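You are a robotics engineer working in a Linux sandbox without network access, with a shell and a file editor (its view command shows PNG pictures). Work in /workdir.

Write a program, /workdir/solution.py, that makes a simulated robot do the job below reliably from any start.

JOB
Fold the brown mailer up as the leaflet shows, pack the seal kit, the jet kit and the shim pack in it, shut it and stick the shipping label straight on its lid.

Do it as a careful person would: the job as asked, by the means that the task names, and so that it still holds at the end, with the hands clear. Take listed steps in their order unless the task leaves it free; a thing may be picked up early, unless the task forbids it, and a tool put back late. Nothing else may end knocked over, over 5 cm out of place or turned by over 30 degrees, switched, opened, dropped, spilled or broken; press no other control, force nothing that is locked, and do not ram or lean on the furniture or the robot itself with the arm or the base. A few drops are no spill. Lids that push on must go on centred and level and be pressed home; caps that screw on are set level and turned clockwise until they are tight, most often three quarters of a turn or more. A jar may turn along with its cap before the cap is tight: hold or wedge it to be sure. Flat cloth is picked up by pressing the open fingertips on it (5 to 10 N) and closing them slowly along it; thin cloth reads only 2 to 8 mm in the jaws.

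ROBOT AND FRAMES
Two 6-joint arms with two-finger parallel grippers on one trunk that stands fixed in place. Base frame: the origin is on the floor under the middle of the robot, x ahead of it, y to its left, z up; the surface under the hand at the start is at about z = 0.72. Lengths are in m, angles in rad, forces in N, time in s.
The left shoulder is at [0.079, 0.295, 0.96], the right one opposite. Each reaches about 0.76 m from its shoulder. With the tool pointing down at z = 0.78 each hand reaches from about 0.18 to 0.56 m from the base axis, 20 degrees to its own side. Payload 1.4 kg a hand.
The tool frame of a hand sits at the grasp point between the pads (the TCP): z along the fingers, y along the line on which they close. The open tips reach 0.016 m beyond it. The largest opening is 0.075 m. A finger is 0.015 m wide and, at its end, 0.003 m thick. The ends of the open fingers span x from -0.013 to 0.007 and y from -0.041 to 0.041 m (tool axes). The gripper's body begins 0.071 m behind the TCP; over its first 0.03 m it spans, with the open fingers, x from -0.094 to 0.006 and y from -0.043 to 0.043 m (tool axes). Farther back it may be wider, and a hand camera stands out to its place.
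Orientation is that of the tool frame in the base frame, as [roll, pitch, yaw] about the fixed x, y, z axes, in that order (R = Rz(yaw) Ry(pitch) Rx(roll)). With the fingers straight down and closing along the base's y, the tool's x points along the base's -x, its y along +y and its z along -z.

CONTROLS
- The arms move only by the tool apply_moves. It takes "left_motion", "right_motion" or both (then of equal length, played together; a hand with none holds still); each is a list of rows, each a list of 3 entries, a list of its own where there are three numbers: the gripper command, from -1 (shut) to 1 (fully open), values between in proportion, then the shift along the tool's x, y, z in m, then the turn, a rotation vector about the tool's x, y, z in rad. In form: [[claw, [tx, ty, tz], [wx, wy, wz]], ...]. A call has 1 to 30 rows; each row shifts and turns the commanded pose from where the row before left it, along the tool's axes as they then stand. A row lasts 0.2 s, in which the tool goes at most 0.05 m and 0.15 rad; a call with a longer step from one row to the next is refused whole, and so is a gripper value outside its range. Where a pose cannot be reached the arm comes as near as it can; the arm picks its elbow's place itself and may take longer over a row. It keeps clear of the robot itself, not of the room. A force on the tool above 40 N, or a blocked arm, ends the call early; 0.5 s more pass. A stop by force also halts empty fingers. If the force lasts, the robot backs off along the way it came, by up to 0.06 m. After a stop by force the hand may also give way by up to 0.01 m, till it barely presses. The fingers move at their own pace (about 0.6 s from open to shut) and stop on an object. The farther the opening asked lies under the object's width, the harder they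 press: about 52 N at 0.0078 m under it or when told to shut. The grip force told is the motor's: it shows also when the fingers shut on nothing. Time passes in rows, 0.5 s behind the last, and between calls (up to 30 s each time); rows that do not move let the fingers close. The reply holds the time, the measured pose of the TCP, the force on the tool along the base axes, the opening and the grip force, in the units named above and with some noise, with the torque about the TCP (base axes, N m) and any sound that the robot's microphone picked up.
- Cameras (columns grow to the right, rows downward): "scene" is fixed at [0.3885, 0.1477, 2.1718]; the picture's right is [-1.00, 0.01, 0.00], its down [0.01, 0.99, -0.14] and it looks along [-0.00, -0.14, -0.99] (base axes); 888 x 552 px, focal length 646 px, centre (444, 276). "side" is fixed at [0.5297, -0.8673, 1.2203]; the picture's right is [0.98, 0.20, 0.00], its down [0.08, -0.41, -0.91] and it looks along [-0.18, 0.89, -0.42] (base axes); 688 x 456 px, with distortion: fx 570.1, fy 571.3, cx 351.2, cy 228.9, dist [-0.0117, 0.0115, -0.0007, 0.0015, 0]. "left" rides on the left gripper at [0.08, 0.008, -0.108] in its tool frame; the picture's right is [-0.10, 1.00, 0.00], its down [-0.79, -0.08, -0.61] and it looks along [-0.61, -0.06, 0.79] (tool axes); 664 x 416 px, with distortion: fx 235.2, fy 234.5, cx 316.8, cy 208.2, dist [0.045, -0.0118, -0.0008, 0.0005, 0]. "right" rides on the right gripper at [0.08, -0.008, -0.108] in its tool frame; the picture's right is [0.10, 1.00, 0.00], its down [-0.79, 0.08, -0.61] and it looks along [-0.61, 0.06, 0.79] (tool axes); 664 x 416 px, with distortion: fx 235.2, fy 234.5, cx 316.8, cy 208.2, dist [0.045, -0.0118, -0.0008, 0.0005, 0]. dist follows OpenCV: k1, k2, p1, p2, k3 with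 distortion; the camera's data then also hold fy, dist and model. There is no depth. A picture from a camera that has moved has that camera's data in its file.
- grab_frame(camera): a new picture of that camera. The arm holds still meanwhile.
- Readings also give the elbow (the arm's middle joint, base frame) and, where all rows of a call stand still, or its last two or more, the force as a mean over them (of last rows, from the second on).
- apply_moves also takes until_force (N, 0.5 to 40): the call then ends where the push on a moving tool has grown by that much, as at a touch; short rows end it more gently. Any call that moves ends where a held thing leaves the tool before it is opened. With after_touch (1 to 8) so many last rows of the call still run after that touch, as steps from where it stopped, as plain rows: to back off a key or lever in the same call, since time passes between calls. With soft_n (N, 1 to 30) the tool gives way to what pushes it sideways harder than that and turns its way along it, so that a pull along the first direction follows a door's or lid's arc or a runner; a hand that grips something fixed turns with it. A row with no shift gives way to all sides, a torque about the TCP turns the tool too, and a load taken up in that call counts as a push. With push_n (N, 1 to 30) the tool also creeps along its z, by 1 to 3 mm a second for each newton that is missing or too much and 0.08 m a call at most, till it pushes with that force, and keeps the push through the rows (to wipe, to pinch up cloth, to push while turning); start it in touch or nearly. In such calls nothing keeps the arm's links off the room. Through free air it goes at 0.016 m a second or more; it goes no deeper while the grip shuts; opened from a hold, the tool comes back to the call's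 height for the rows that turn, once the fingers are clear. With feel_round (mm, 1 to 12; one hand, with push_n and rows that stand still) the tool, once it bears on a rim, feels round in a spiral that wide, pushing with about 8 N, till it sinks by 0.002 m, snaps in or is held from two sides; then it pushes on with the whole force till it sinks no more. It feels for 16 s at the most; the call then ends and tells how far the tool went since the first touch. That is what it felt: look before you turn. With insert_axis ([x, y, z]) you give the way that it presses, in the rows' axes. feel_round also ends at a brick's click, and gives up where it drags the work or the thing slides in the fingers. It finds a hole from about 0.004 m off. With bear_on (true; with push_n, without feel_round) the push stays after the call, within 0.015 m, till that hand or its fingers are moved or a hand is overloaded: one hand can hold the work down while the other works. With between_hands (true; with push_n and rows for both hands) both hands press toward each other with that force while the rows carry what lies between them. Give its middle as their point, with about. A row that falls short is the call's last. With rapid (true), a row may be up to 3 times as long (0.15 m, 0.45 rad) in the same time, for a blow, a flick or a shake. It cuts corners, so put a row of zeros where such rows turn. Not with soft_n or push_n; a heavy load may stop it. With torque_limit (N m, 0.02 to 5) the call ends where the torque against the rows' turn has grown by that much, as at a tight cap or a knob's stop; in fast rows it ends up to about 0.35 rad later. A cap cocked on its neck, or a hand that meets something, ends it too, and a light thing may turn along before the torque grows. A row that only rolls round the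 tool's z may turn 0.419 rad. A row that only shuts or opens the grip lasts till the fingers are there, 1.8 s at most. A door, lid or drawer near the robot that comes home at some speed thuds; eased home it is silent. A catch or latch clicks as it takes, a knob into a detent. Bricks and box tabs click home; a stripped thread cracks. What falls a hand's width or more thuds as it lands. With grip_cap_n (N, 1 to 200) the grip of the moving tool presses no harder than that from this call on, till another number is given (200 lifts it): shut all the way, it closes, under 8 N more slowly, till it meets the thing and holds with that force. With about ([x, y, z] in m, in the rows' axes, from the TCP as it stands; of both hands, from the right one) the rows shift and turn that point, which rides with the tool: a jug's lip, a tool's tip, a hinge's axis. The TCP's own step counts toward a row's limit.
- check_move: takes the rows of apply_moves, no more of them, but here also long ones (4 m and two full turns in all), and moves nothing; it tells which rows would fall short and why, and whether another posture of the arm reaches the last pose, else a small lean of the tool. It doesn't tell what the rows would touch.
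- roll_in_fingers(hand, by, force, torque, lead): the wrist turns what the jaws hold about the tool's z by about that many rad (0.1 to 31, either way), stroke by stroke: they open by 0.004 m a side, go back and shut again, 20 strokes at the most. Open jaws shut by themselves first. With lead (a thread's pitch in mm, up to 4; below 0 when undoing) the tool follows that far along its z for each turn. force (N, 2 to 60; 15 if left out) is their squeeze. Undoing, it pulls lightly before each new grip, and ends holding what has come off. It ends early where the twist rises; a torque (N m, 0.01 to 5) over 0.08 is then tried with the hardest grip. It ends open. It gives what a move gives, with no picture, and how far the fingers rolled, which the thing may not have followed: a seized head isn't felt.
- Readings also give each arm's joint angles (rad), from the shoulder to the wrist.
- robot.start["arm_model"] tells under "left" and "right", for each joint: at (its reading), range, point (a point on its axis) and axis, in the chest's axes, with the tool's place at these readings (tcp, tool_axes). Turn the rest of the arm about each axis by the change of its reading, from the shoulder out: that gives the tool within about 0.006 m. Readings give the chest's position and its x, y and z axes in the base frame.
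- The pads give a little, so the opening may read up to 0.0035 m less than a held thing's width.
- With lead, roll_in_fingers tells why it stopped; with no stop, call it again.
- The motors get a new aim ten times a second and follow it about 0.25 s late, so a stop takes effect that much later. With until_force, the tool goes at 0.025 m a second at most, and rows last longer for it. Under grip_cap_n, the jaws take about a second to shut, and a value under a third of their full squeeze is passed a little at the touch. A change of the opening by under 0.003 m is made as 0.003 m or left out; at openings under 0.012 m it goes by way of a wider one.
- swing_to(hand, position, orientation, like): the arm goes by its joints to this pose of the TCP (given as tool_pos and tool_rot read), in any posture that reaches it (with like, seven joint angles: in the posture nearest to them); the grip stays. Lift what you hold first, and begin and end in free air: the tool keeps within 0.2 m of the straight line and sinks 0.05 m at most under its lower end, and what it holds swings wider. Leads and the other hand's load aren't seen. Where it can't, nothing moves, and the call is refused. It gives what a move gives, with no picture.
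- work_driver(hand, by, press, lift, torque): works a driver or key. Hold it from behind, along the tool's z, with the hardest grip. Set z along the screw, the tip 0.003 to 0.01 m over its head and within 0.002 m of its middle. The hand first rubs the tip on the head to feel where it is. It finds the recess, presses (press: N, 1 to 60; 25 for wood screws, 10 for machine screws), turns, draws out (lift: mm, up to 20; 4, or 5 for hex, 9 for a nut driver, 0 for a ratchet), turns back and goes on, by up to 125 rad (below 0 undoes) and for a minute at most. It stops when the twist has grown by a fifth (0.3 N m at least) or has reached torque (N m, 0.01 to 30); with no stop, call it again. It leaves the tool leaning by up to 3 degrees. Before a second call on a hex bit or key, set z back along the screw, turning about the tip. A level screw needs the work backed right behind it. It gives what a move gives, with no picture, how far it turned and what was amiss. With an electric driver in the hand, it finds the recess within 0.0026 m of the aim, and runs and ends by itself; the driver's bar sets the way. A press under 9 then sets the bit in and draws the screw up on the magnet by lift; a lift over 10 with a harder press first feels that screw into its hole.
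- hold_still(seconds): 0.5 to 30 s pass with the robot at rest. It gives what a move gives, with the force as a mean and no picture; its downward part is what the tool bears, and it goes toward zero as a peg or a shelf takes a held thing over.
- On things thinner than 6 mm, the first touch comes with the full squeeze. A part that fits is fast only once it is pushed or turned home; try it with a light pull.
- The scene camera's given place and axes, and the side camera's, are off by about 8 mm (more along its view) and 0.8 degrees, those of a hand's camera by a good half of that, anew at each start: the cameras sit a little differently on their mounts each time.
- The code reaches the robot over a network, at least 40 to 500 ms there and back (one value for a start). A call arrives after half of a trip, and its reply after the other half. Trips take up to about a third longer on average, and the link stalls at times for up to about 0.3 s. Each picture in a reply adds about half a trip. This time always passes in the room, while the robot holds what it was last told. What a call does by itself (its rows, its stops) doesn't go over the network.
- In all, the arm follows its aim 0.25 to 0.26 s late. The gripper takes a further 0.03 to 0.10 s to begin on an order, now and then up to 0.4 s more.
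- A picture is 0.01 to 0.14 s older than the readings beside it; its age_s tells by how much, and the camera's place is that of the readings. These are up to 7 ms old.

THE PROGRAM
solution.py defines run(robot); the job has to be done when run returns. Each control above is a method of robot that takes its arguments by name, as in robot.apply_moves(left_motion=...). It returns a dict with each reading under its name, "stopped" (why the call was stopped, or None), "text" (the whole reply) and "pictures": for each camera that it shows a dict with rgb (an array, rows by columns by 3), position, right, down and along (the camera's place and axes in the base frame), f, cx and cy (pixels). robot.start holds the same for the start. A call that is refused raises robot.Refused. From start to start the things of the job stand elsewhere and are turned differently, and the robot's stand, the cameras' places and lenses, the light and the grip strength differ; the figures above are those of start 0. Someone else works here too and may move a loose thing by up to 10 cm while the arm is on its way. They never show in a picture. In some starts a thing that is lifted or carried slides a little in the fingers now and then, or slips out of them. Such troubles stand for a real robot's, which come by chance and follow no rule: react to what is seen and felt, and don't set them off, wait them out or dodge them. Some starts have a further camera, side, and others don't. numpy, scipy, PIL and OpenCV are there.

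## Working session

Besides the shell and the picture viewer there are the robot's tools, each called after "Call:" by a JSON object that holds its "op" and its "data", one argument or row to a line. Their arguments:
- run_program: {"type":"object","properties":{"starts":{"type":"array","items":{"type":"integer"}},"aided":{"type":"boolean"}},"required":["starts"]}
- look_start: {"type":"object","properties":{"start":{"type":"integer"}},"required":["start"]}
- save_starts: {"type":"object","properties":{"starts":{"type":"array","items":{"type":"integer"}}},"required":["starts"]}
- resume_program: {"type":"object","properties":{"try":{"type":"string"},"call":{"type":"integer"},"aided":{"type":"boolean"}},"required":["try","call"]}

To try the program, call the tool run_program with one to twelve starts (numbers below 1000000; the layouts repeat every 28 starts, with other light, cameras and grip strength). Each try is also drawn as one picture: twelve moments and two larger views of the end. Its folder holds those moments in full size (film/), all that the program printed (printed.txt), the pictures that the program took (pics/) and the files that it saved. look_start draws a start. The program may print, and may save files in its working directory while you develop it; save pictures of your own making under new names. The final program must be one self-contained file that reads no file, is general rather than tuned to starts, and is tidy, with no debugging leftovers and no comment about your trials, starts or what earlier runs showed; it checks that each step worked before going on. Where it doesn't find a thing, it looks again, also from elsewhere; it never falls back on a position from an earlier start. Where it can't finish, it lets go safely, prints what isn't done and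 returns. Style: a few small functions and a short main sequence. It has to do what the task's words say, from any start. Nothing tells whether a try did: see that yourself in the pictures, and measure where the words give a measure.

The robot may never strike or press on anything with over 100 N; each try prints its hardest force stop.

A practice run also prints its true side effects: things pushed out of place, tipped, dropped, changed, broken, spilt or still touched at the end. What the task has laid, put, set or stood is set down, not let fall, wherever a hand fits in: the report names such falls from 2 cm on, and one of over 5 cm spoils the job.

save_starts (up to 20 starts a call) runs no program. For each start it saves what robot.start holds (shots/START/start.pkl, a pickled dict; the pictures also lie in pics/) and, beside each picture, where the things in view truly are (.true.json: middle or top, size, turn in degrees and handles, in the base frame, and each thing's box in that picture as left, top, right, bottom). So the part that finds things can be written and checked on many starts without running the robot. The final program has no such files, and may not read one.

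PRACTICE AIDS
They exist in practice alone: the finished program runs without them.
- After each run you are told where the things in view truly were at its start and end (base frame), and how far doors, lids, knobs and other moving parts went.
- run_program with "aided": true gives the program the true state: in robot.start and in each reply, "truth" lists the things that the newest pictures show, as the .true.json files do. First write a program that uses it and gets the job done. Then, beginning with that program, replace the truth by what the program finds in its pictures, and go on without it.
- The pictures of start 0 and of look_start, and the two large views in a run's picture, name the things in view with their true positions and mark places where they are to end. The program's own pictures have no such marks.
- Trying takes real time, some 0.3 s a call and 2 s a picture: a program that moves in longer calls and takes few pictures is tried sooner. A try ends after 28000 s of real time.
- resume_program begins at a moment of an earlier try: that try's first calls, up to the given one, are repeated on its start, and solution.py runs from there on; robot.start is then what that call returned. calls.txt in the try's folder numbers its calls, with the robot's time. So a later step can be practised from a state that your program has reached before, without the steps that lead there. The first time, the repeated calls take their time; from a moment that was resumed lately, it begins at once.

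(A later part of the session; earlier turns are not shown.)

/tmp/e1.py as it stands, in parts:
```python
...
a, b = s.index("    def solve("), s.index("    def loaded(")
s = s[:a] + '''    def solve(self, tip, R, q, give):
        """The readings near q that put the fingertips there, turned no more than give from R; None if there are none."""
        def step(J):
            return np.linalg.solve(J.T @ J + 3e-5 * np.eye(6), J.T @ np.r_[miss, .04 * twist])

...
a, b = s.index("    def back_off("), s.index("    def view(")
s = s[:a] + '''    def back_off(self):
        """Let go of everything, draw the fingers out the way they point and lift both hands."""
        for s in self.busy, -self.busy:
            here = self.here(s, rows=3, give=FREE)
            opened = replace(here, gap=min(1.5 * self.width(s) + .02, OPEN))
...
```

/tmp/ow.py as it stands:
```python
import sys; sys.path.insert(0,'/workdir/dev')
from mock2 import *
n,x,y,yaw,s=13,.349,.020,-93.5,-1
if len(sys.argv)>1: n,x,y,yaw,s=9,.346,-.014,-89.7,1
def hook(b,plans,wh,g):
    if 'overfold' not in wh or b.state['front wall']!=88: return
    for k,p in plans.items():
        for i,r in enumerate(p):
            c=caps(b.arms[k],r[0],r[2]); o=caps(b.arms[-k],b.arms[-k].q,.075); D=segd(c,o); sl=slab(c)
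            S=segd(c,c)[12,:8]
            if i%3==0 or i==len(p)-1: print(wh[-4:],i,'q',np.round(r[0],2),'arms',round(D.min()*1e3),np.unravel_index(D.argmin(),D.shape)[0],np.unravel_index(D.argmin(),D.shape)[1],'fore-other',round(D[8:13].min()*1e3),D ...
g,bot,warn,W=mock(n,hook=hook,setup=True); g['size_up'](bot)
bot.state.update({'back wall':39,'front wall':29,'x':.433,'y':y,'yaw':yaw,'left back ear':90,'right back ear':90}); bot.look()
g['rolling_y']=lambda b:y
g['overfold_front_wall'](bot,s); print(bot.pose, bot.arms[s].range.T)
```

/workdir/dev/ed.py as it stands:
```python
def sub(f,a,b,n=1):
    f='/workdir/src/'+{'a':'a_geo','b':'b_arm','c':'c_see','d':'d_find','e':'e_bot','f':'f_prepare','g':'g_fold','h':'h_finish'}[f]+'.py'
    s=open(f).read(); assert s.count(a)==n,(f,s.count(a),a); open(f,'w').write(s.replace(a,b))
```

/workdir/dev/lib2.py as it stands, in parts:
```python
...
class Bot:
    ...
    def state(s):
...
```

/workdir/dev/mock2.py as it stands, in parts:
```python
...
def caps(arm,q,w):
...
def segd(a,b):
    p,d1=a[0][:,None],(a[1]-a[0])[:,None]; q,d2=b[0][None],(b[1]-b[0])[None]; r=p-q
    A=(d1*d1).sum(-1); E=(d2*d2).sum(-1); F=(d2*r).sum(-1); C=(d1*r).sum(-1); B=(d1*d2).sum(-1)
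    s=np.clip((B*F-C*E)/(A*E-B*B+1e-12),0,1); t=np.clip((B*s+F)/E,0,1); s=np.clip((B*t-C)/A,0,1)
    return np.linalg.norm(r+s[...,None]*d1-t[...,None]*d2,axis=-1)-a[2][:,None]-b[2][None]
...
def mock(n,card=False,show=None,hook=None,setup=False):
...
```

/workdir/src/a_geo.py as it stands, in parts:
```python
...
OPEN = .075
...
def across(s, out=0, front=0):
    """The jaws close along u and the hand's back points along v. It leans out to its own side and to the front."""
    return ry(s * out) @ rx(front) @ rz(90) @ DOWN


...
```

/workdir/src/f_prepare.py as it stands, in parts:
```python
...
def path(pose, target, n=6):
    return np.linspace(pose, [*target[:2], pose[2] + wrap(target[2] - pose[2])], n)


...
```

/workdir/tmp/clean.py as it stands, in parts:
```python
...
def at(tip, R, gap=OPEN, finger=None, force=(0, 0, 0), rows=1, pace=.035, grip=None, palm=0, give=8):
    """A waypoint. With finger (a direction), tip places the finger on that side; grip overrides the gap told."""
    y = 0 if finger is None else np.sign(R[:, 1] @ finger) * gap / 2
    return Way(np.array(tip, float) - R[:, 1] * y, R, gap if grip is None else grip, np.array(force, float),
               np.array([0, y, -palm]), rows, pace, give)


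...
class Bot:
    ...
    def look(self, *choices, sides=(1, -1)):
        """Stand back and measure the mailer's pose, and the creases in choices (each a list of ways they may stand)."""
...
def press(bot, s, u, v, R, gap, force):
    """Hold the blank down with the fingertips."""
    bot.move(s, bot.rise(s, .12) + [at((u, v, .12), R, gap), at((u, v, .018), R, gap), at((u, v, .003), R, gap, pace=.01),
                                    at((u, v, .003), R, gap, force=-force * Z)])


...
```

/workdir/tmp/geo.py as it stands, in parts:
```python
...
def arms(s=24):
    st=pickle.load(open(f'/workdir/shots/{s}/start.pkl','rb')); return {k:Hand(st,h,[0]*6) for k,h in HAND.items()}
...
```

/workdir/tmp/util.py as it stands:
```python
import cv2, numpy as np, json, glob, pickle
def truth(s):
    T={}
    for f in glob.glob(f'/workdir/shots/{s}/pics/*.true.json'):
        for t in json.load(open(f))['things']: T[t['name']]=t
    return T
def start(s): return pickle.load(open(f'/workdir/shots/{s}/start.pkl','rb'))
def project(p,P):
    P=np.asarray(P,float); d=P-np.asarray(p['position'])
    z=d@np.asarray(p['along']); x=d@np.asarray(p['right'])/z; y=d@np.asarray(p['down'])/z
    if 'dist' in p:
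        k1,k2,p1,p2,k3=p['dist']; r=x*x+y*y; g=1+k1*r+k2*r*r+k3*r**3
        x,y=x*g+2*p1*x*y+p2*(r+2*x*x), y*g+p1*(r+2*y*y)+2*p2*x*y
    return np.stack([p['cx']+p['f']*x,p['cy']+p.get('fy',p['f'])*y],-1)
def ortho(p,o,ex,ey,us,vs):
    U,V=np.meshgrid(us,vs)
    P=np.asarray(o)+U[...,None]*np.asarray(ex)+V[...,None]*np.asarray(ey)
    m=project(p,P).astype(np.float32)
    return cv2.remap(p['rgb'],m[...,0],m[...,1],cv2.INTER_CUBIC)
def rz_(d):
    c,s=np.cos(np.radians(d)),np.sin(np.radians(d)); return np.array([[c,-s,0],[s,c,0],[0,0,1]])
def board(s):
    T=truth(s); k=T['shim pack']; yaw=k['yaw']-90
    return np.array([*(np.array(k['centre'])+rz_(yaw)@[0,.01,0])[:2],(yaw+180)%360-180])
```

```bash
cd /workdir; cat src/a_geo.py src/b_arm.py src/e_bot.py
```

```text
"""Fold a mailer from its flat blank, pack three kits in it, shut it and label it.

Places on the mailer are given in its own frame: u to the right, v to the back (the lid's side),
z up from the table. A side s is +1 (right) or -1 (left). Angles are in degrees.
"""
import re
from contextlib import suppress
from dataclasses import dataclass, replace
from functools import partial
from itertools import product

import cv2
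import numpy as np
from scipy.spatial.transform import Rotation

TABLE = .72
TIP = .016                                  # the fingertips lie this far beyond the TCP
OPEN = .075
STIFFNESS = np.array([80, 80, 80, 10, 10, 10.])   # of the joints, N m / rad
SAG = np.radians([0, .068, .09, .26, .65, 0])     # of the links, which the motors do not read, rad / N m
WEIGHTS = np.array([14.4, 9.6, 4.6, 3.9, 6.9])    # of the links from the upper arm out, N
JOINTS = [0, 1, 3, 4, 5, 6]                 # the readings that belong to real joints
HAND = {1: 'right', -1: 'left'}
U, V, Z = np.eye(3)
DOWN = np.diag([-1., 1, -1])
WORLD = (0, 0, 0)
FREE = 35                                   # how far a hand in free air may be turned from what is asked
SQUARE = -90                                # the mailer's yaw when its front faces the robot


class GiveUp(Exception):
    """A step cannot be done."""


class Upset(Exception):
    """A move was cut short or a grip missed: back off, look and try again."""


# ---------------------------------------------------------------- geometry

def sin(a):
    return np.sin(np.radians(a))


def cos(a):
    return np.cos(np.radians(a))


def wrap(a, period=360):
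    return (a + period / 2) % period - period / 2


def turn(vector):
    return cv2.Rodrigues(np.array(vector, float))[0]


def turn_vector(R):
    return Rotation.from_matrix(R).as_rotvec()


def rx(a):
    return turn(U * np.radians(a))


def ry(a):
    return turn(V * np.radians(a))


def rz(a):
    return turn(Z * np.radians(a))


def frame(pose):
    """Origin and axes of a pose (x, y, yaw) on the table."""
    return np.array([pose[0], pose[1], TABLE]), rz(pose[2])


def place(points, pose):
    origin, axes = frame(pose)
    return origin + np.asarray(points) @ axes.T


def rectangle(u0, u1, v0, v1, z=0.):
    return np.array([(u0, v0, z), (u1, v0, z), (u1, v1, z), (u0, v1, z)])


def shoulder(s):
    return np.array([.06, -s * .3])


def across(s, out=0, front=0):
    """The jaws close along u and the hand's back points along v. It leans out to its own side and to the front."""
    return ry(s * out) @ rx(front) @ rz(90) @ DOWN


def along(s, out=0, front=0, yaw=0):
    """The jaws close along v and the hand's back points to the middle, less yaw."""
    return rx(front) @ ry(s * out) @ rz(90 + s * (90 - yaw)) @ DOWN


def heading(direction, lean, tilt=0):
    """The hand's back and its fingers' lean point in that direction; tilt leans it to the right of that."""
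    return rz(direction - 90) @ across(1, tilt, lean)


def level(pitch):
    """The fingers point along x, this far below the level, one above the other."""
    return ry(pitch - 90) @ rz(90) @ DOWN


# ---------------------------------------------------------------- the blank

def make_panels():
    """name: (parent, direction across the crease, place of the crease, outline on the flat blank)"""
    def whole(half):
        return half + [(-u, v) for u, v in half[::-1]]
    panels = {
        'base': (None, U, 0, whole([(.1035, -.0615), (.1035, .0615)])),
        'front wall': ('base', -V, .0615, whole([(.1, -.1325), (.1, -.0615)])),
        'back wall': ('base', V, .0615, whole([(.1, .0615), (.1, .1326)])),
        'lid': ('back wall', V, .1326, whole([(.0915, .1326), (.0915, .2515)])),
        'tuck': ('lid', V, .2515,
                 whole([(.0873, .2515), (.0873, .298), (.085, .307), (.079, .3135), (.069, .316)]))}
    ear = [(.1, .0645), (.158, .0645), (.158, .116), (.134, .13), (.1, .13)]
    inner = [(.2505, .0195), (.2535, .022), (.2535, .043), (.2505, .0455), (.2505, .056), (.181, .0595)]
    wing = [(.0915, .1345), (.11, .1405), (.125, .15), (.141, .167), (.154, .187), (.154, .223), (.0915, .2435)]
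    for s, side in HAND.items():
        for name, parent, crease, outline in [
                ('front ear', 'front wall', .1, [(u, -v) for u, v in ear[::-1]]),
                ('back ear', 'back wall', .1, ear),
                ('outer wall', 'base', .1035, rectangle(.1035, .1743, -.0625, .0625)[:, :2]),
                ('wall top', side + ' outer wall', .1743, rectangle(.1743, .181, -.0595, .0595)[:, :2]),
                ('inner wall', side + ' wall top', .181, [(u, -v) for u, v in inner[::-1]] + inner),
                ('wing', 'lid', .0915, wing)]:
            panels[f'{side} {name}'] = (parent, s * U, crease, [(s * u, v) for u, v in outline][::s])
    return {name: (*p[:3], np.array([(u, v, 0) for u, v in p[3]])) for name, p in panels.items()}


PANELS = make_panels()
HALF = .00135                               # half the card's thickness
LID_TOP = .0725


def panel_frames(folds):
    """Turn and shift of each panel, in the mailer's frame, with the creases at these angles."""
    rocked = rx(-folds.get('base', 0))      # the blank may have rocked back onto its lid
    frames = {'base': (rocked, Z * HALF + (V - rocked @ V) * .0615)}
    for name, (parent, out, crease, _) in list(PANELS.items())[1:]:
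        R, t = frames[parent]
        T = turn(np.radians(folds.get(name, 0)) * np.array([out[1], -out[0], 0]))
        frames[name] = R @ T, t + R @ (out - T @ out) * crease
    return frames


def on_panel(name, folds, u, v, z=0):
    R, t = panel_frames(folds)[name]
    return t + R @ [u, v, z]


def outlines(folds):
    return [t + PANELS[name][3] @ R.T for name, (R, t) in panel_frames(folds).items()]


def make_rim():
    """Points along the panels' edges: panel number, place, direction."""
    rim = []
    for i, (*_, outline) in enumerate(PANELS.values()):
        for a, b in zip(outline, np.roll(outline, -1, 0)):
            length = np.linalg.norm(b - a)
            rim += [(i, a + (b - a) * d / length, (b - a) / length) for d in np.arange(.004, length - .003, .006)]
    return [np.array(column) for column in zip(*rim)]


RIM_PANEL, RIM_POINT, RIM_WAY = make_rim()


# ---------------------------------------------------------------- arms

@dataclass
class Way:
    """A waypoint of the fingertips, and the force with which the tool is to push there."""
    tip: np.ndarray
    R: np.ndarray
    gap: float
    force: np.ndarray
    contact: np.ndarray     # where that force acts: from the fingertips, in the tool's axes
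    rows: int               # the least number of rows on the way there
    pace: float             # the longest step of a row
    give: float             # how far the tool may be turned from R where the arm cannot do better

    def seen_from(self, pose):
        origin, axes = frame(pose)
        return replace(self, tip=origin + axes @ self.tip, R=axes @ self.R, force=axes @ self.force)

    def shifted(self, shift, **changes):
        return replace(self, tip=self.tip + shift, **changes)


def at(tip, R, gap=OPEN, finger=None, force=(0, 0, 0), rows=1, pace=.035, grip=None, palm=0, give=8):
    """A waypoint. With finger (a direction), tip places the finger on that side; grip overrides the gap told."""
    y = 0 if finger is None else np.sign(R[:, 1] @ finger) * gap / 2
    return Way(np.array(tip, float) - R[:, 1] * y, R, gap if grip is None else grip, np.array(force, float),
               np.array([0, y, -palm]), rows, pace, give)


class Arm:
    """Kinematics of one arm, and what it was last told."""

    def __init__(self, start, name):
        model, chest = start['arm_model'][name], np.array(start['chest position'])
        self.name = name
        self.zero = np.array(model['at'])[JOINTS]
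        self.range = np.array(model['range'])[JOINTS] + [.03, -.03]
        self.range[2, 0] = .42              # the elbow is never stretched quite straight
        self.points = np.array(model['point'])[JOINTS] + chest
        self.axes = np.array(model['axis'])[JOINTS]
        self.axes /= np.linalg.norm(self.axes, axis=1)[:, None]
        self.tcp = np.array(model['tcp']) + chest
        self.tool = Rotation.from_matrix(np.array(model['tool_axes']).T).as_matrix()
        self.offset = np.zeros(6)           # true joint angles less their readings, without the sag
        self.shift = np.zeros(3)            # true place of the shoulder less the model's
        self.gap = OPEN
        self.reset(start)

    def reset(self, reply):
        """Take the readings for the command."""
        self.q = self.told = self.read(reply)
        self.force, self.contact = np.zeros(3), np.zeros(3)

    def read(self, reply):
        return np.array(reply[self.name + '_joint angles'])[JOINTS]

    def chain(self, q):
        """The TCP, the tool's axes, and a point and the axis of each joint."""
        R, t, points, axes = np.eye(3), np.zeros(3), [], []
        for point, axis, angle in zip(self.points, self.axes, q - self.zero):
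            points.append(R @ point + t)
            axes.append(R @ axis)
            T = turn(axis * angle)
            t, R = t + R @ (point - T @ point), R @ T
        return R @ self.tcp + t, R @ self.tool, np.array(points), np.array(axes)

    def sag(self, q):
        p, R, points, axes = self.chain(q)
        middles = np.vstack([(points[1:4] + points[2:5]) / 2, points[5], p + R @ [-.03, 0, -.09]])
        levers = np.einsum('jki,ji->jk', middles - points[:, None], np.cross(-Z, axes))
        return SAG * (np.triu(levers, -1) @ WEIGHTS)

    def tip(self, q):
        """Where the point between the fingertips truly is at these readings, and the tool's axes."""
        p, R = self.chain(q + self.offset + self.sag(q))[:2]
        return p + self.shift + R[:, 2] * TIP, R

    def solve(self, tip, R, q, give):
        """The readings near q that put the fingertips there, turned no more than give from R; None if there are none."""
        def step(J):
            return np.linalg.solve(J.T @ J + 3e-5 * np.eye(6), J.T @ np.r_[miss, .04 * twist])

        for i in range(40):
            if i % 4 == 0:
                bend = self.offset + self.sag(q)
            p, R0, points, axes = self.chain(q + bend)
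            p = p + R0[:, 2] * TIP
            miss, twist = tip - self.shift - p, turn_vector(R @ R0.T)
            J = np.vstack([np.cross(axes, p - points).T, .04 * axes.T])
            change = step(J)
            change = step(J * (np.where(change > 0, self.range[:, 1] - q, q - self.range[:, 0]) > 1e-6))
            if np.abs(change).max() < 3e-4:
                break
            q = np.clip(q + change * min(1, .3 / np.abs(change).max()), *self.range.T)
        return q if np.linalg.norm(miss) < give / 2500 and np.linalg.norm(twist) < np.radians(give) else None

    def loaded(self, q, force, contact):
        """The command that makes the soft joints, standing at q, push with this force at that point of the tool."""
        p, R, points, axes = self.chain(q + self.offset)
        return q + np.cross(axes, p + R @ (contact + TIP * Z) - points) @ force / STIFFNESS

    def plan(self, ways):
        """Rows of (posture, command, gap, force, contact, number of the waypoint) that lead through these waypoints."""
        q, told, force, contact, plan = self.q, self.told, self.force, self.contact, []
        tip, R = self.tip(q)
        for number, way in enumerate(ways):
            twist = turn_vector(R.T @ way.R)
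            n = int(np.ceil(max(way.rows, np.linalg.norm(way.tip - tip) / way.pace, np.linalg.norm(twist) / .13,
                                np.linalg.norm((way.force - force) * [1, 1, .4]) / 4)))
            for share in np.arange(1, n + 1) / n:
                q = self.solve(tip + (way.tip - tip) * share, R @ turn(twist * share), q, way.give if share == 1 else FREE)
                if q is None:
                    raise Upset(f'the {self.name} hand cannot reach')
                load = force + (way.force - force) * share, contact + (way.contact - contact) * share
                command = self.loaded(q, *load)
                shift, spin = self.step(told, command)
                m = int(max(np.linalg.norm(shift) / .046, np.linalg.norm(spin) / .14)) + 1
                plan += [(q, told + (command - told) * j / m, way.gap, *load, number) for j in range(1, m + 1)]
                told = command
            tip, R, force, contact = way.tip, way.R, way.force, way.contact
        return plan

    def step(self, q0, q1):
        (p0, R0), (p1, R1) = self.chain(q0)[:2], self.chain(q1)[:2]
        return R0.T @ (p1 - p0), turn_vector(R0.T @ R1)

    def rows(self, plan):
        """The plan as rows for apply_moves; from here on the arm counts as told so."""
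        rows = []
        for row in plan:
            shift, spin = self.step(self.told, row[1])
            self.q, self.told, self.gap, self.force, self.contact, _ = row
            rows.append([float(2 * self.gap / OPEN - 1), shift.tolist(), spin.tolist()])
        return rows


# ---------------------------------------------------------------- the robot

POSE_SPREAD = {'x': .02, 'y': .02, 'yaw': 4}


def spread_of(name, sigmas):
    return {(name, i): sigma for i, sigma in enumerate(sigmas)}


def angles(name, low, high):
    return [{name: angle} for angle in range(low, high + 1, 5)]


class Bot:
    """The robot, and what it knows: state holds the mailer's pose, its creases' angles and the cameras' corrections."""

    def __init__(self, robot):
        self.robot, self.reply = robot, robot.start
        self.arms = {s: Arm(robot.start, name) for s, name in HAND.items()}
        self.state = {'x': .33, 'y': 0, 'yaw': SQUARE, **dict.fromkeys(PANELS, 0)}
        self.things = {}                    # the poses of the board, the kits and the label
        self.doubted = {}                   # those of them that a hand's camera did not bear out
        self.table = self.line = self.board_home = None
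        self.busy, self.last = 1, {}        # the hand that moved last, and where each was last sent
        self.clicks = 0                     # how many have been heard

    @property
    def pose(self):
        return pose_of(self.state)

    def go(self, ways, poses=(), **options):
        """Move the hands through their waypoints together. These are in the mailer's frame, or in the hand's of poses."""
        self.busy = next(iter(ways))
        self.play({s: [way.seen_from(dict(poses).get(s, self.pose)) for way in ways[s]] for s in ways}, options)

    def play(self, ways, options):
        """The same in the base frame. It goes on after a stop that only tells that card slid out from between open fingers."""
        plans = {s: self.arms[s].plan(ways[s]) for s in ways}
        n = max(map(len, plans.values()))
        plans = {s: plan + plan[-1:] * (n - len(plan)) for s, plan in plans.items()}
        self.last.update({s: ways[s][-1:] for s in ways})
        for i in range(0, n, 30):
            rows = {HAND[s] + '_motion': self.arms[s].rows(plan[i:i + 30]) for s, plan in plans.items()}
            self.reply = self.robot.apply_moves(**rows, **options)
            self.clicks += self.reply['text'].count('click')
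            if self.reply['stopped'] or 'short' in self.reply['text']:
                reason = self.reply['stopped'] or 'a move fell short'
                self.stay()
                slip = re.search(r'row (\d+) \((\w+) hand\): the held thing left', reason)
                if slip:
                    row, s = min(i + int(slip[1]), n - 1), 1 if slip[2] == 'right' else -1
                    if any(step[2] for step in plans[s][max(row - 4, 0):row + 1]) if s in plans else self.arms[s].gap:
                        return self.play({**self.last, **{s: ways[s][plans[s][row][-1]:] for s in ways}}, options)
                raise Upset(reason)

    def stay(self):
        """A stop changes both arms' commands: tell them to stay just where they are, so that these are known again."""
        for arm in self.arms.values():
            position, orientation, joints = (self.reply[f'{arm.name}_{key}'] for key in ('tool_pos', 'tool_rot', 'joint angles'))
            arm.reset(self.reply)
            with suppress(self.robot.Refused):
                self.reply = self.robot.swing_to(hand=arm.name, position=position, orientation=orientation, like=joints)

    def move(self, s, ways, pose=None, cap=None):
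        """Move one hand; cap limits its squeeze from here on."""
        self.go({s: ways}, {} if pose is None else {s: pose}, **({'grip_cap_n': cap} if cap else {}))

    def reaches(self, s, way):
        way = way.seen_from(self.pose)
        return self.arms[s].solve(way.tip, way.R, self.arms[s].q, 1) is not None

    def can(self, s, ways, pose):
        """Whether the hand could go through these waypoints."""
        arm = self.arms[s]
        try:
            plan = arm.plan([replace(way, give=2).seen_from(pose) for way in ways])
        except Upset:
            return False
        commands = [arm.told] + [row[1] for row in plan[::-(len(plan) // 30 + 1)][::-1]]
        rows = [[2 * arm.gap / OPEN - 1] + [part.tolist() for part in arm.step(*pair)] for pair in zip(commands, commands[1:])]
        return 'short' not in self.robot.check_move(**{HAND[s] + '_motion': rows})['text']

    def width(self, s):
        return self.reply[HAND[s] + '_grip_width']

    def felt(self, s, finger=None):
        """Where the readings put the fingertips, or the finger on that side, in the mailer's frame."""
        arm, (origin, axes) = self.arms[s], frame(self.pose)
        tip, R = arm.tip(arm.read(self.reply))
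        tip, y = axes.T @ (tip - origin), axes.T @ R[:, 1]
        return tip if finger is None else tip + y * np.sign(y @ finger) * self.width(s) / 2

    def here(self, s, shift=(0, 0, 0), pose=None, **options):
        """A waypoint where the hand was last sent, without its push."""
        arm, (origin, axes) = self.arms[s], frame(self.pose if pose is None else pose)
        tip, R = arm.tip(arm.q)
        return at(axes.T @ (tip - origin) + shift, axes.T @ R, **{'gap': arm.gap, **options})

    def rise(self, s, z=.14, pose=None):
        """Waypoints that ease the hand's push and lift it to at least this height."""
        here = self.here(s, pose=pose, rows=2, give=FREE)
        return [here] * bool(self.arms[s].force.any()) + [here.shifted(Z * max(z - here.tip[2], 0), rows=1)]

    def back_off(self):
        """Let go of everything, draw the fingers out the way they point and lift both hands."""
        for s in self.busy, -self.busy:
            here = self.here(s, rows=3, give=FREE)
            opened = replace(here, gap=min(1.5 * self.width(s) + .02, OPEN))
            with suppress(Upset):
                self.move(s, [here, opened, opened.shifted(-.07 * here.R[:, 2], pace=.015)], cap=200)
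            with suppress(Upset):
                self.move(s, self.rise(s, .17))

    def view(self, s=None):
        """A new picture from that hand's camera, or from the scene camera."""
        name, arm = HAND.get(s, 'scene'), self.arms.get(s)
        picture = self.robot.grab_frame(camera=name)['pictures'][name]
        return View(picture, name, arm, arm and arm.read(self.reply)).aim(self.state)

    def travel(self, spots):
        """Take the hands to these waypoints of the base frame, keeping as high as the start or the end."""
        ways = {s: self.rise(s, spot.tip[2], WORLD) for s, spot in spots.items()}
        for s, spot in spots.items():
            spot = replace(spot, give=FREE)
            ways[s] += [spot.shifted((ways[s][-1].tip - spot.tip) * Z), replace(spot, rows=2)]
        self.go(ways, dict.fromkeys(spots, WORLD))

    def stand_back(self, sides, x, y, z=.17):
        """Take these hands to where their cameras see that place from either side."""
        self.travel({s: at((np.clip(x, .31, .43), np.clip(y - s * .22, -.33, .33), z), rz(SQUARE) @ along(s, 35, 0, 10), .05)
                     for s in sides})

    def look(self, *choices, sides=(1, -1)):
        """Stand back and measure the mailer's pose, and the creases in choices (each a list of ways they may stand)."""
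        for ahead, z, span in (0, .17, .12), (-.03, .22, .25):
            self.stand_back(sides, self.state['x'] + ahead, self.state['y'], z)
            state = track([self.view()] + [self.view(s) for s in sides], self.state, choices, span)
            if state:
                self.state = state
                return
        raise GiveUp('the mailer is not to be seen')

    def until(self, done, act, choices, what, tries=3):
        """Act and look, till the look shows that it is done."""
        for _ in range(tries):
            if done():
                return
            try:
                act()
            except Upset:
                self.back_off()
            self.look(*choices)
            if self.state['base']:
                self.move(1, [at((.165, .02, z), across(1, 10, 10), 0, pace=pace) for z, pace in ((.12, .035), (.004, .008), (.12, .02))])
                self.look(*choices)
        if not done():
            raise GiveUp(what)


def track(views, state, choices, span):
    """The state that fits these pictures, the first of them the scene camera's; None if the mailer isn't in them."""
    def score(guess):
        return sum(likeness(view, guess) for view in views) - .1 * sum(abs(guess[name] - state[name]) for name in PANELS)

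    def choose(guess):
        for choice in choices:
            guess = max(({**guess, **folds} for folds in choice), key=score)
        return guess

    def settle(guess):
        pose, _ = search(views[0], views[0].card, outlines(guess), expected, span, expected[2] + np.arange(-30, 31, 3), border=3)
        guess, _ = fit(views, {**guess, **dict(zip(POSE_SPREAD, pose))}, POSE_SPREAD, (12, 8, 5))
        return fit(views, choose(choose(guess)), {**POSE_SPREAD, **loose, **creases}, (8, 5, 3, 3))

    expected, creases = pose_of(state), {name: 8 for choice in choices for name in choice[0]}
    loose = {key: sigma for view in views for key, sigma in spread_of(view.name, [.0007] * 3 + [.15] * 3).items()}
    guesses = [{**state, 'base': 0}, choose({**state, 'base': 0})]
    if 20 < guesses[1]['back wall'] < 60:
        guesses.append({**guesses[1], 'base': guesses[1]['back wall']})
    new, agreeing = max(map(settle, guesses), key=lambda result: score(result[0]))
    return {key: state[key] if key in loose else new[key] for key in state} if sum(agreeing) > 40 else None


def likeness(view, state):
    """How much card, less how much table, the model covers in a picture; card counts less where a panel's shade is uneven."""
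    card, shade = view.aim(state).card[::2, ::2], view.shade[::2, ::2]
    card = card - np.maximum(card, 0) * np.clip((.23 - view.warmth[::2, ::2]) * 30, 0, 1.5)     # pale wood is no card
    numbers = np.zeros(card.shape, np.uint8)
    panels = sorted((place(outline, pose_of(state)) for outline in outlines(state)), key=lambda p: -np.linalg.norm(p.mean(0) - view.eye))
    for i, panel in enumerate(panels):
        cv2.fillPoly(numbers, [np.round(view.project(panel) * 8).astype(np.int32)], i + 1, cv2.LINE_8, 4)
    covered = numbers > 0
    card, shade, numbers = card[covered], shade[covered], numbers[covered]
    weight = np.maximum(card, 0)
    means = np.bincount(numbers, weight * shade) / (np.bincount(numbers, weight) + 1e-6)
    return (card - weight * np.minimum(((shade - means[numbers]) / .5) ** 2, 1)).sum()
```

```bash
cd /workdir; python /tmp/ow.py | cut -c1-200; python /tmp/ow.py 1 | cut -c1-200; cat dev/ed.py
```

```text
g180 0 q [ 0.58  1.17  1.01  1.48  1.   -1.11] arms 25 5 2 fore-other 36 10 slab 235 8 self 68 6
g180 3 q [ 0.57  1.2   0.96  1.49  1.   -1.12] arms 22 5 2 fore-other 37 10 slab 237 8 self 68 6
g180 5 q [ 0.58  1.17  1.01  1.42  1.02 -1.1 ] arms 22 5 2 fore-other 37 10 slab 235 8 self 68 6
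g181 0 q [ 0.59  1.08  1.14  1.29  1.06 -1.07] arms 26 5 2 fore-other 35 8 slab 227 8 self 69 6
g181 3 q [ 0.64  0.81  1.55  0.85  1.2  -0.97] arms 3 9 8 fore-other 3 9 slab 192 8 self 70 6
g181 4 q [ 0.66  0.73  1.68  0.71  1.26 -0.94] arms -4 9 8 fore-other -4 9 slab 178 8 self 70 6
g182 0 q [ 0.67  0.72  1.69  0.69  1.27 -0.94] arms -4 9 8 fore-other -4 9 slab 176 8 self 70 6
g182 3 q [ 0.66  0.73  1.7   0.66  1.28 -0.94] arms -5 9 8 fore-other -5 9 slab 174 8 self 70 6
g182 6 q [ 0.66  0.75  1.69  0.65  1.28 -0.95] arms -5 9 8 fore-other -5 9 slab 173 8 self 70 6
g182 9 q [ 0.66  0.76  1.69  0.64  1.28 -0.95] arms -4 9 8 fore-other -4 9 slab 173 8 self 70 6
g182 12 q [ 0.68  0.66  1.75  0.67  1.28 -0.92] arms -4 9 8 fore-other -4 9 slab 171 8 self 70 6
g182 14 q [ 0.79  0.45  2.04  0.46  1.38 -0.82] arms 24 9 12 fore-other 24 9 slab 133 8 self 70 6
g184 0 q [ 0.78  0.46  2.02  0.47  1.37 -0.83] arms 25 9 12 fore-other 25 9 slab 136 8 self 70 6
g184 3 q [ 0.82  0.27  1.96  0.72  1.38 -0.8 ] arms 40 5 12 fore-other 47 9 slab 187 8 self 70 6
[ 3.45001482e-01  1.99982549e-02 -9.35000000e+01] [[-2.55309 -1.50589  0.42    -1.50589  0.06491 -2.02949]
 [ 2.98942  2.02949  3.02433  1.50589  3.07669  2.02949]]
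g180 0 q [ 0.58  1.15  1.04  1.43  0.97 -1.05] arms 15 5 3 fore-other 29 12 slab 226 10 self 61 6
g180 3 q [ 0.58  1.18  1.    1.44  0.97 -1.06] arms 16 5 3 fore-other 29 12 slab 230 10 self 61 6
g180 5 q [ 0.58  1.15  1.04  1.37  1.   -1.04] arms 16 5 3 fore-other 30 12 slab 231 10 self 62 6
g181 0 q [ 0.59  1.07  1.17  1.24  1.04 -1.01] arms 18 5 3 fore-other 32 12 slab 228 10 self 63 6
g181 3 q [ 0.65  0.8   1.56  0.82  1.19 -0.9 ] arms 3 8 9 fore-other 3 8 slab 202 9 self 66 6
g181 4 q [ 0.67  0.73  1.68  0.69  1.26 -0.87] arms 0 8 9 fore-other 0 8 slab 187 9 self 67 6
g182 0 q [ 0.68  0.72  1.7   0.66  1.27 -0.87] arms 0 8 9 fore-other 0 8 slab 185 9 self 67 6
g182 3 q [ 0.68  0.73  1.7   0.63  1.28 -0.87] arms -2 8 9 fore-other -2 8 slab 182 9 self 67 6
g182 6 q [ 0.67  0.75  1.69  0.63  1.28 -0.88] arms -2 8 9 fore-other -2 8 slab 182 9 self 67 6
g182 9 q [ 0.67  0.76  1.69  0.62  1.28 -0.88] arms -3 8 9 fore-other -3 8 slab 182 9 self 67 6
g182 12 q [ 0.7   0.66  1.75  0.65  1.28 -0.85] arms 4 8 9 fore-other 4 8 slab 180 9 self 67 6
g182 14 q [ 0.82  0.46  2.02  0.45  1.39 -0.74] arms 30 8 10 fore-other 30 8 slab 132 10 self 68 6
g184 0 q [ 0.8   0.47  2.    0.46  1.39 -0.75] arms 31 8 10 fore-other 31 8 slab 136 10 self 68 6
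g184 3 q [ 0.84  0.28  1.94  0.71  1.4  -0.72] arms 48 5 10 fore-other 57 8 slab 169 10 self 68 6
[ 3.45001408e-01 -1.39982596e-02 -8.97000000e+01] [[-2.55309 -1.50589  0.42    -1.50589  0.06491 -2.02949]
 [ 2.98942  2.02949  3.02433  1.50589  3.07669  2.02949]]
def sub(f,a,b,n=1):
    f='/workdir/src/'+{'a':'a_geo','b':'b_arm','c':'c_see','d':'d_find','e':'e_bot','f':'f_prepare','g':'g_fold','h':'h_finish'}[f]+'.py'
    s=open(f).read(); assert s.count(a)==n,(f,s.count(a),a); open(f,'w').write(s.replace(a,b))
```

```bash
cd /workdir; cat > /tmp/ow2.py <<'EOF'
import sys; sys.path.insert(0,'/workdir/dev')
from mock2 import *
cases=[(13,.349,.020,-93.5,-1),(9,.346,-.014,-89.7,1)]
for (n,x,y,yaw,s) in cases:
  for (u,v,out,front) in [(.117,.036,0,18),(.122,.036,0,18),(.122,.036,3,18),(.121,.036,4,18),(.121,.036,4,12),(.121,.036,0,8),(.121,.036,4,24),(.121,.044,4,18)]:
    res=[]
    def hook(b,plans,wh,g):
        if 'overfold' not in wh or b.state['front wall']!=88: return
        for k,p in plans.items():
            for i,r in enumerate(p):
                c=caps(b.arms[k],r[0],r[2]); o=caps(b.arms[-k],b.arms[-k].q,.075); D=segd(c,o)
                res.append((round(D.min()*1e3),)+tuple(int(a) for a in np.unravel_index(D.argmin(),D.shape)))
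    g,bot,warn,W=mock(n,hook=hook,setup=True); g['size_up'](bot)
    bot.state.update({'back wall':39,'front wall':29,'x':.433,'y':y,'yaw':yaw,'left back ear':90,'right back ear':90}); bot.look()
    g['rolling_y']=lambda b:y
    P=g['press']
    g['press']=lambda b,s_,u_,v_,R,gap,f:P(b,s_,s_*u,v,g['across'](s_,out,front),gap,f)
    g['overfold_front_wall'](bot,s); print(n,(u,v,out,front),min(res),flush=True)
EOF
python /tmp/ow2.py
```

```text
13 (0.117, 0.036, 0, 18) (-5, 9, 8)
13 (0.122, 0.036, 0, 18) (0, 9, 8)
13 (0.122, 0.036, 3, 18) (11, 9, 8)
13 (0.121, 0.036, 4, 18) (14, 9, 8)
13 (0.121, 0.036, 4, 12) (14, 9, 8)
13 (0.121, 0.036, 0, 8) (1, 9, 8)
13 (0.121, 0.036, 4, 24) (16, 9, 8)
13 (0.121, 0.044, 4, 18) (14, 9, 8)
9 (0.117, 0.036, 0, 18) (-3, 8, 9)
9 (0.122, 0.036, 0, 18) (3, 8, 9)
9 (0.122, 0.036, 3, 18) (14, 8, 9)
9 (0.121, 0.036, 4, 18) (16, 8, 9)
9 (0.121, 0.036, 4, 12) (19, 8, 9)
9 (0.121, 0.036, 0, 8) (6, 8, 9)
9 (0.121, 0.036, 4, 24) (19, 8, 9)
9 (0.121, 0.044, 4, 18) (17, 8, 9)
```

```bash
cd /workdir/dev; cat > /tmp/x.py <<'EOF'
from ed import sub
sub('g', "press(bot, -s, -s * .117, .036, across(-s, 0, 18), OPEN, 20)", "press(bot, -s, -s * .12, .036, across(-s, 4, 18), OPEN, 20)")
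sub('g', """at((u, v, .003), R, gap, pace=.01),
                                    at((u, v, .003), R, gap, force=-force * Z)])""", """at((u, v, .003), R, gap, pace=.006),
                                    at((u, v, .003), R, gap, force=-force * Z, rows=3)])""")
EOF
PYTHONPATH=. python /tmp/x.py; cd ..; dev/build; dev/mockall | head -40 | cut -c1-220
```

```text
9:   !! step 1 slide the board out of the way: GiveUp('the board is not to be seen') 
 0:t=1153 1:t=1142 2:t=1149 3:t=1150 4:t=1147 5:t=1146 6:t=1155 7:t=1156 8:t=1152 9:t=72 10:t=1150 11:t=1136 12:t=1151 13:t=1156 14:t=1147 15:t=1155 16:t=1167 17:t=1151 18:t=1131 19:t=1151 20:t=1151 21:t=1150 22:t=1154 2
23:   2 drag:f188 slab 33 -1 10/12 7
2:   9 roll_side:g270 board 6 -1 body 16/26
10:   9 roll_side:g270 board 5 -1 fing 16/26
13:   9 roll_side:g270 board 6 -1 body 16/26
16:   9 roll_side:g270 board 4 -1 fing 16/26
23:   9 roll_side:g270 board 3 -1 fing 16/26
27:   9 roll_side:g270 board 8 -1 fing 16/26
8:   17 peel_label:h216 slab 33 1 19/37 9
19:   17 peel_label:h216 slab 31 1 19/37 9
```

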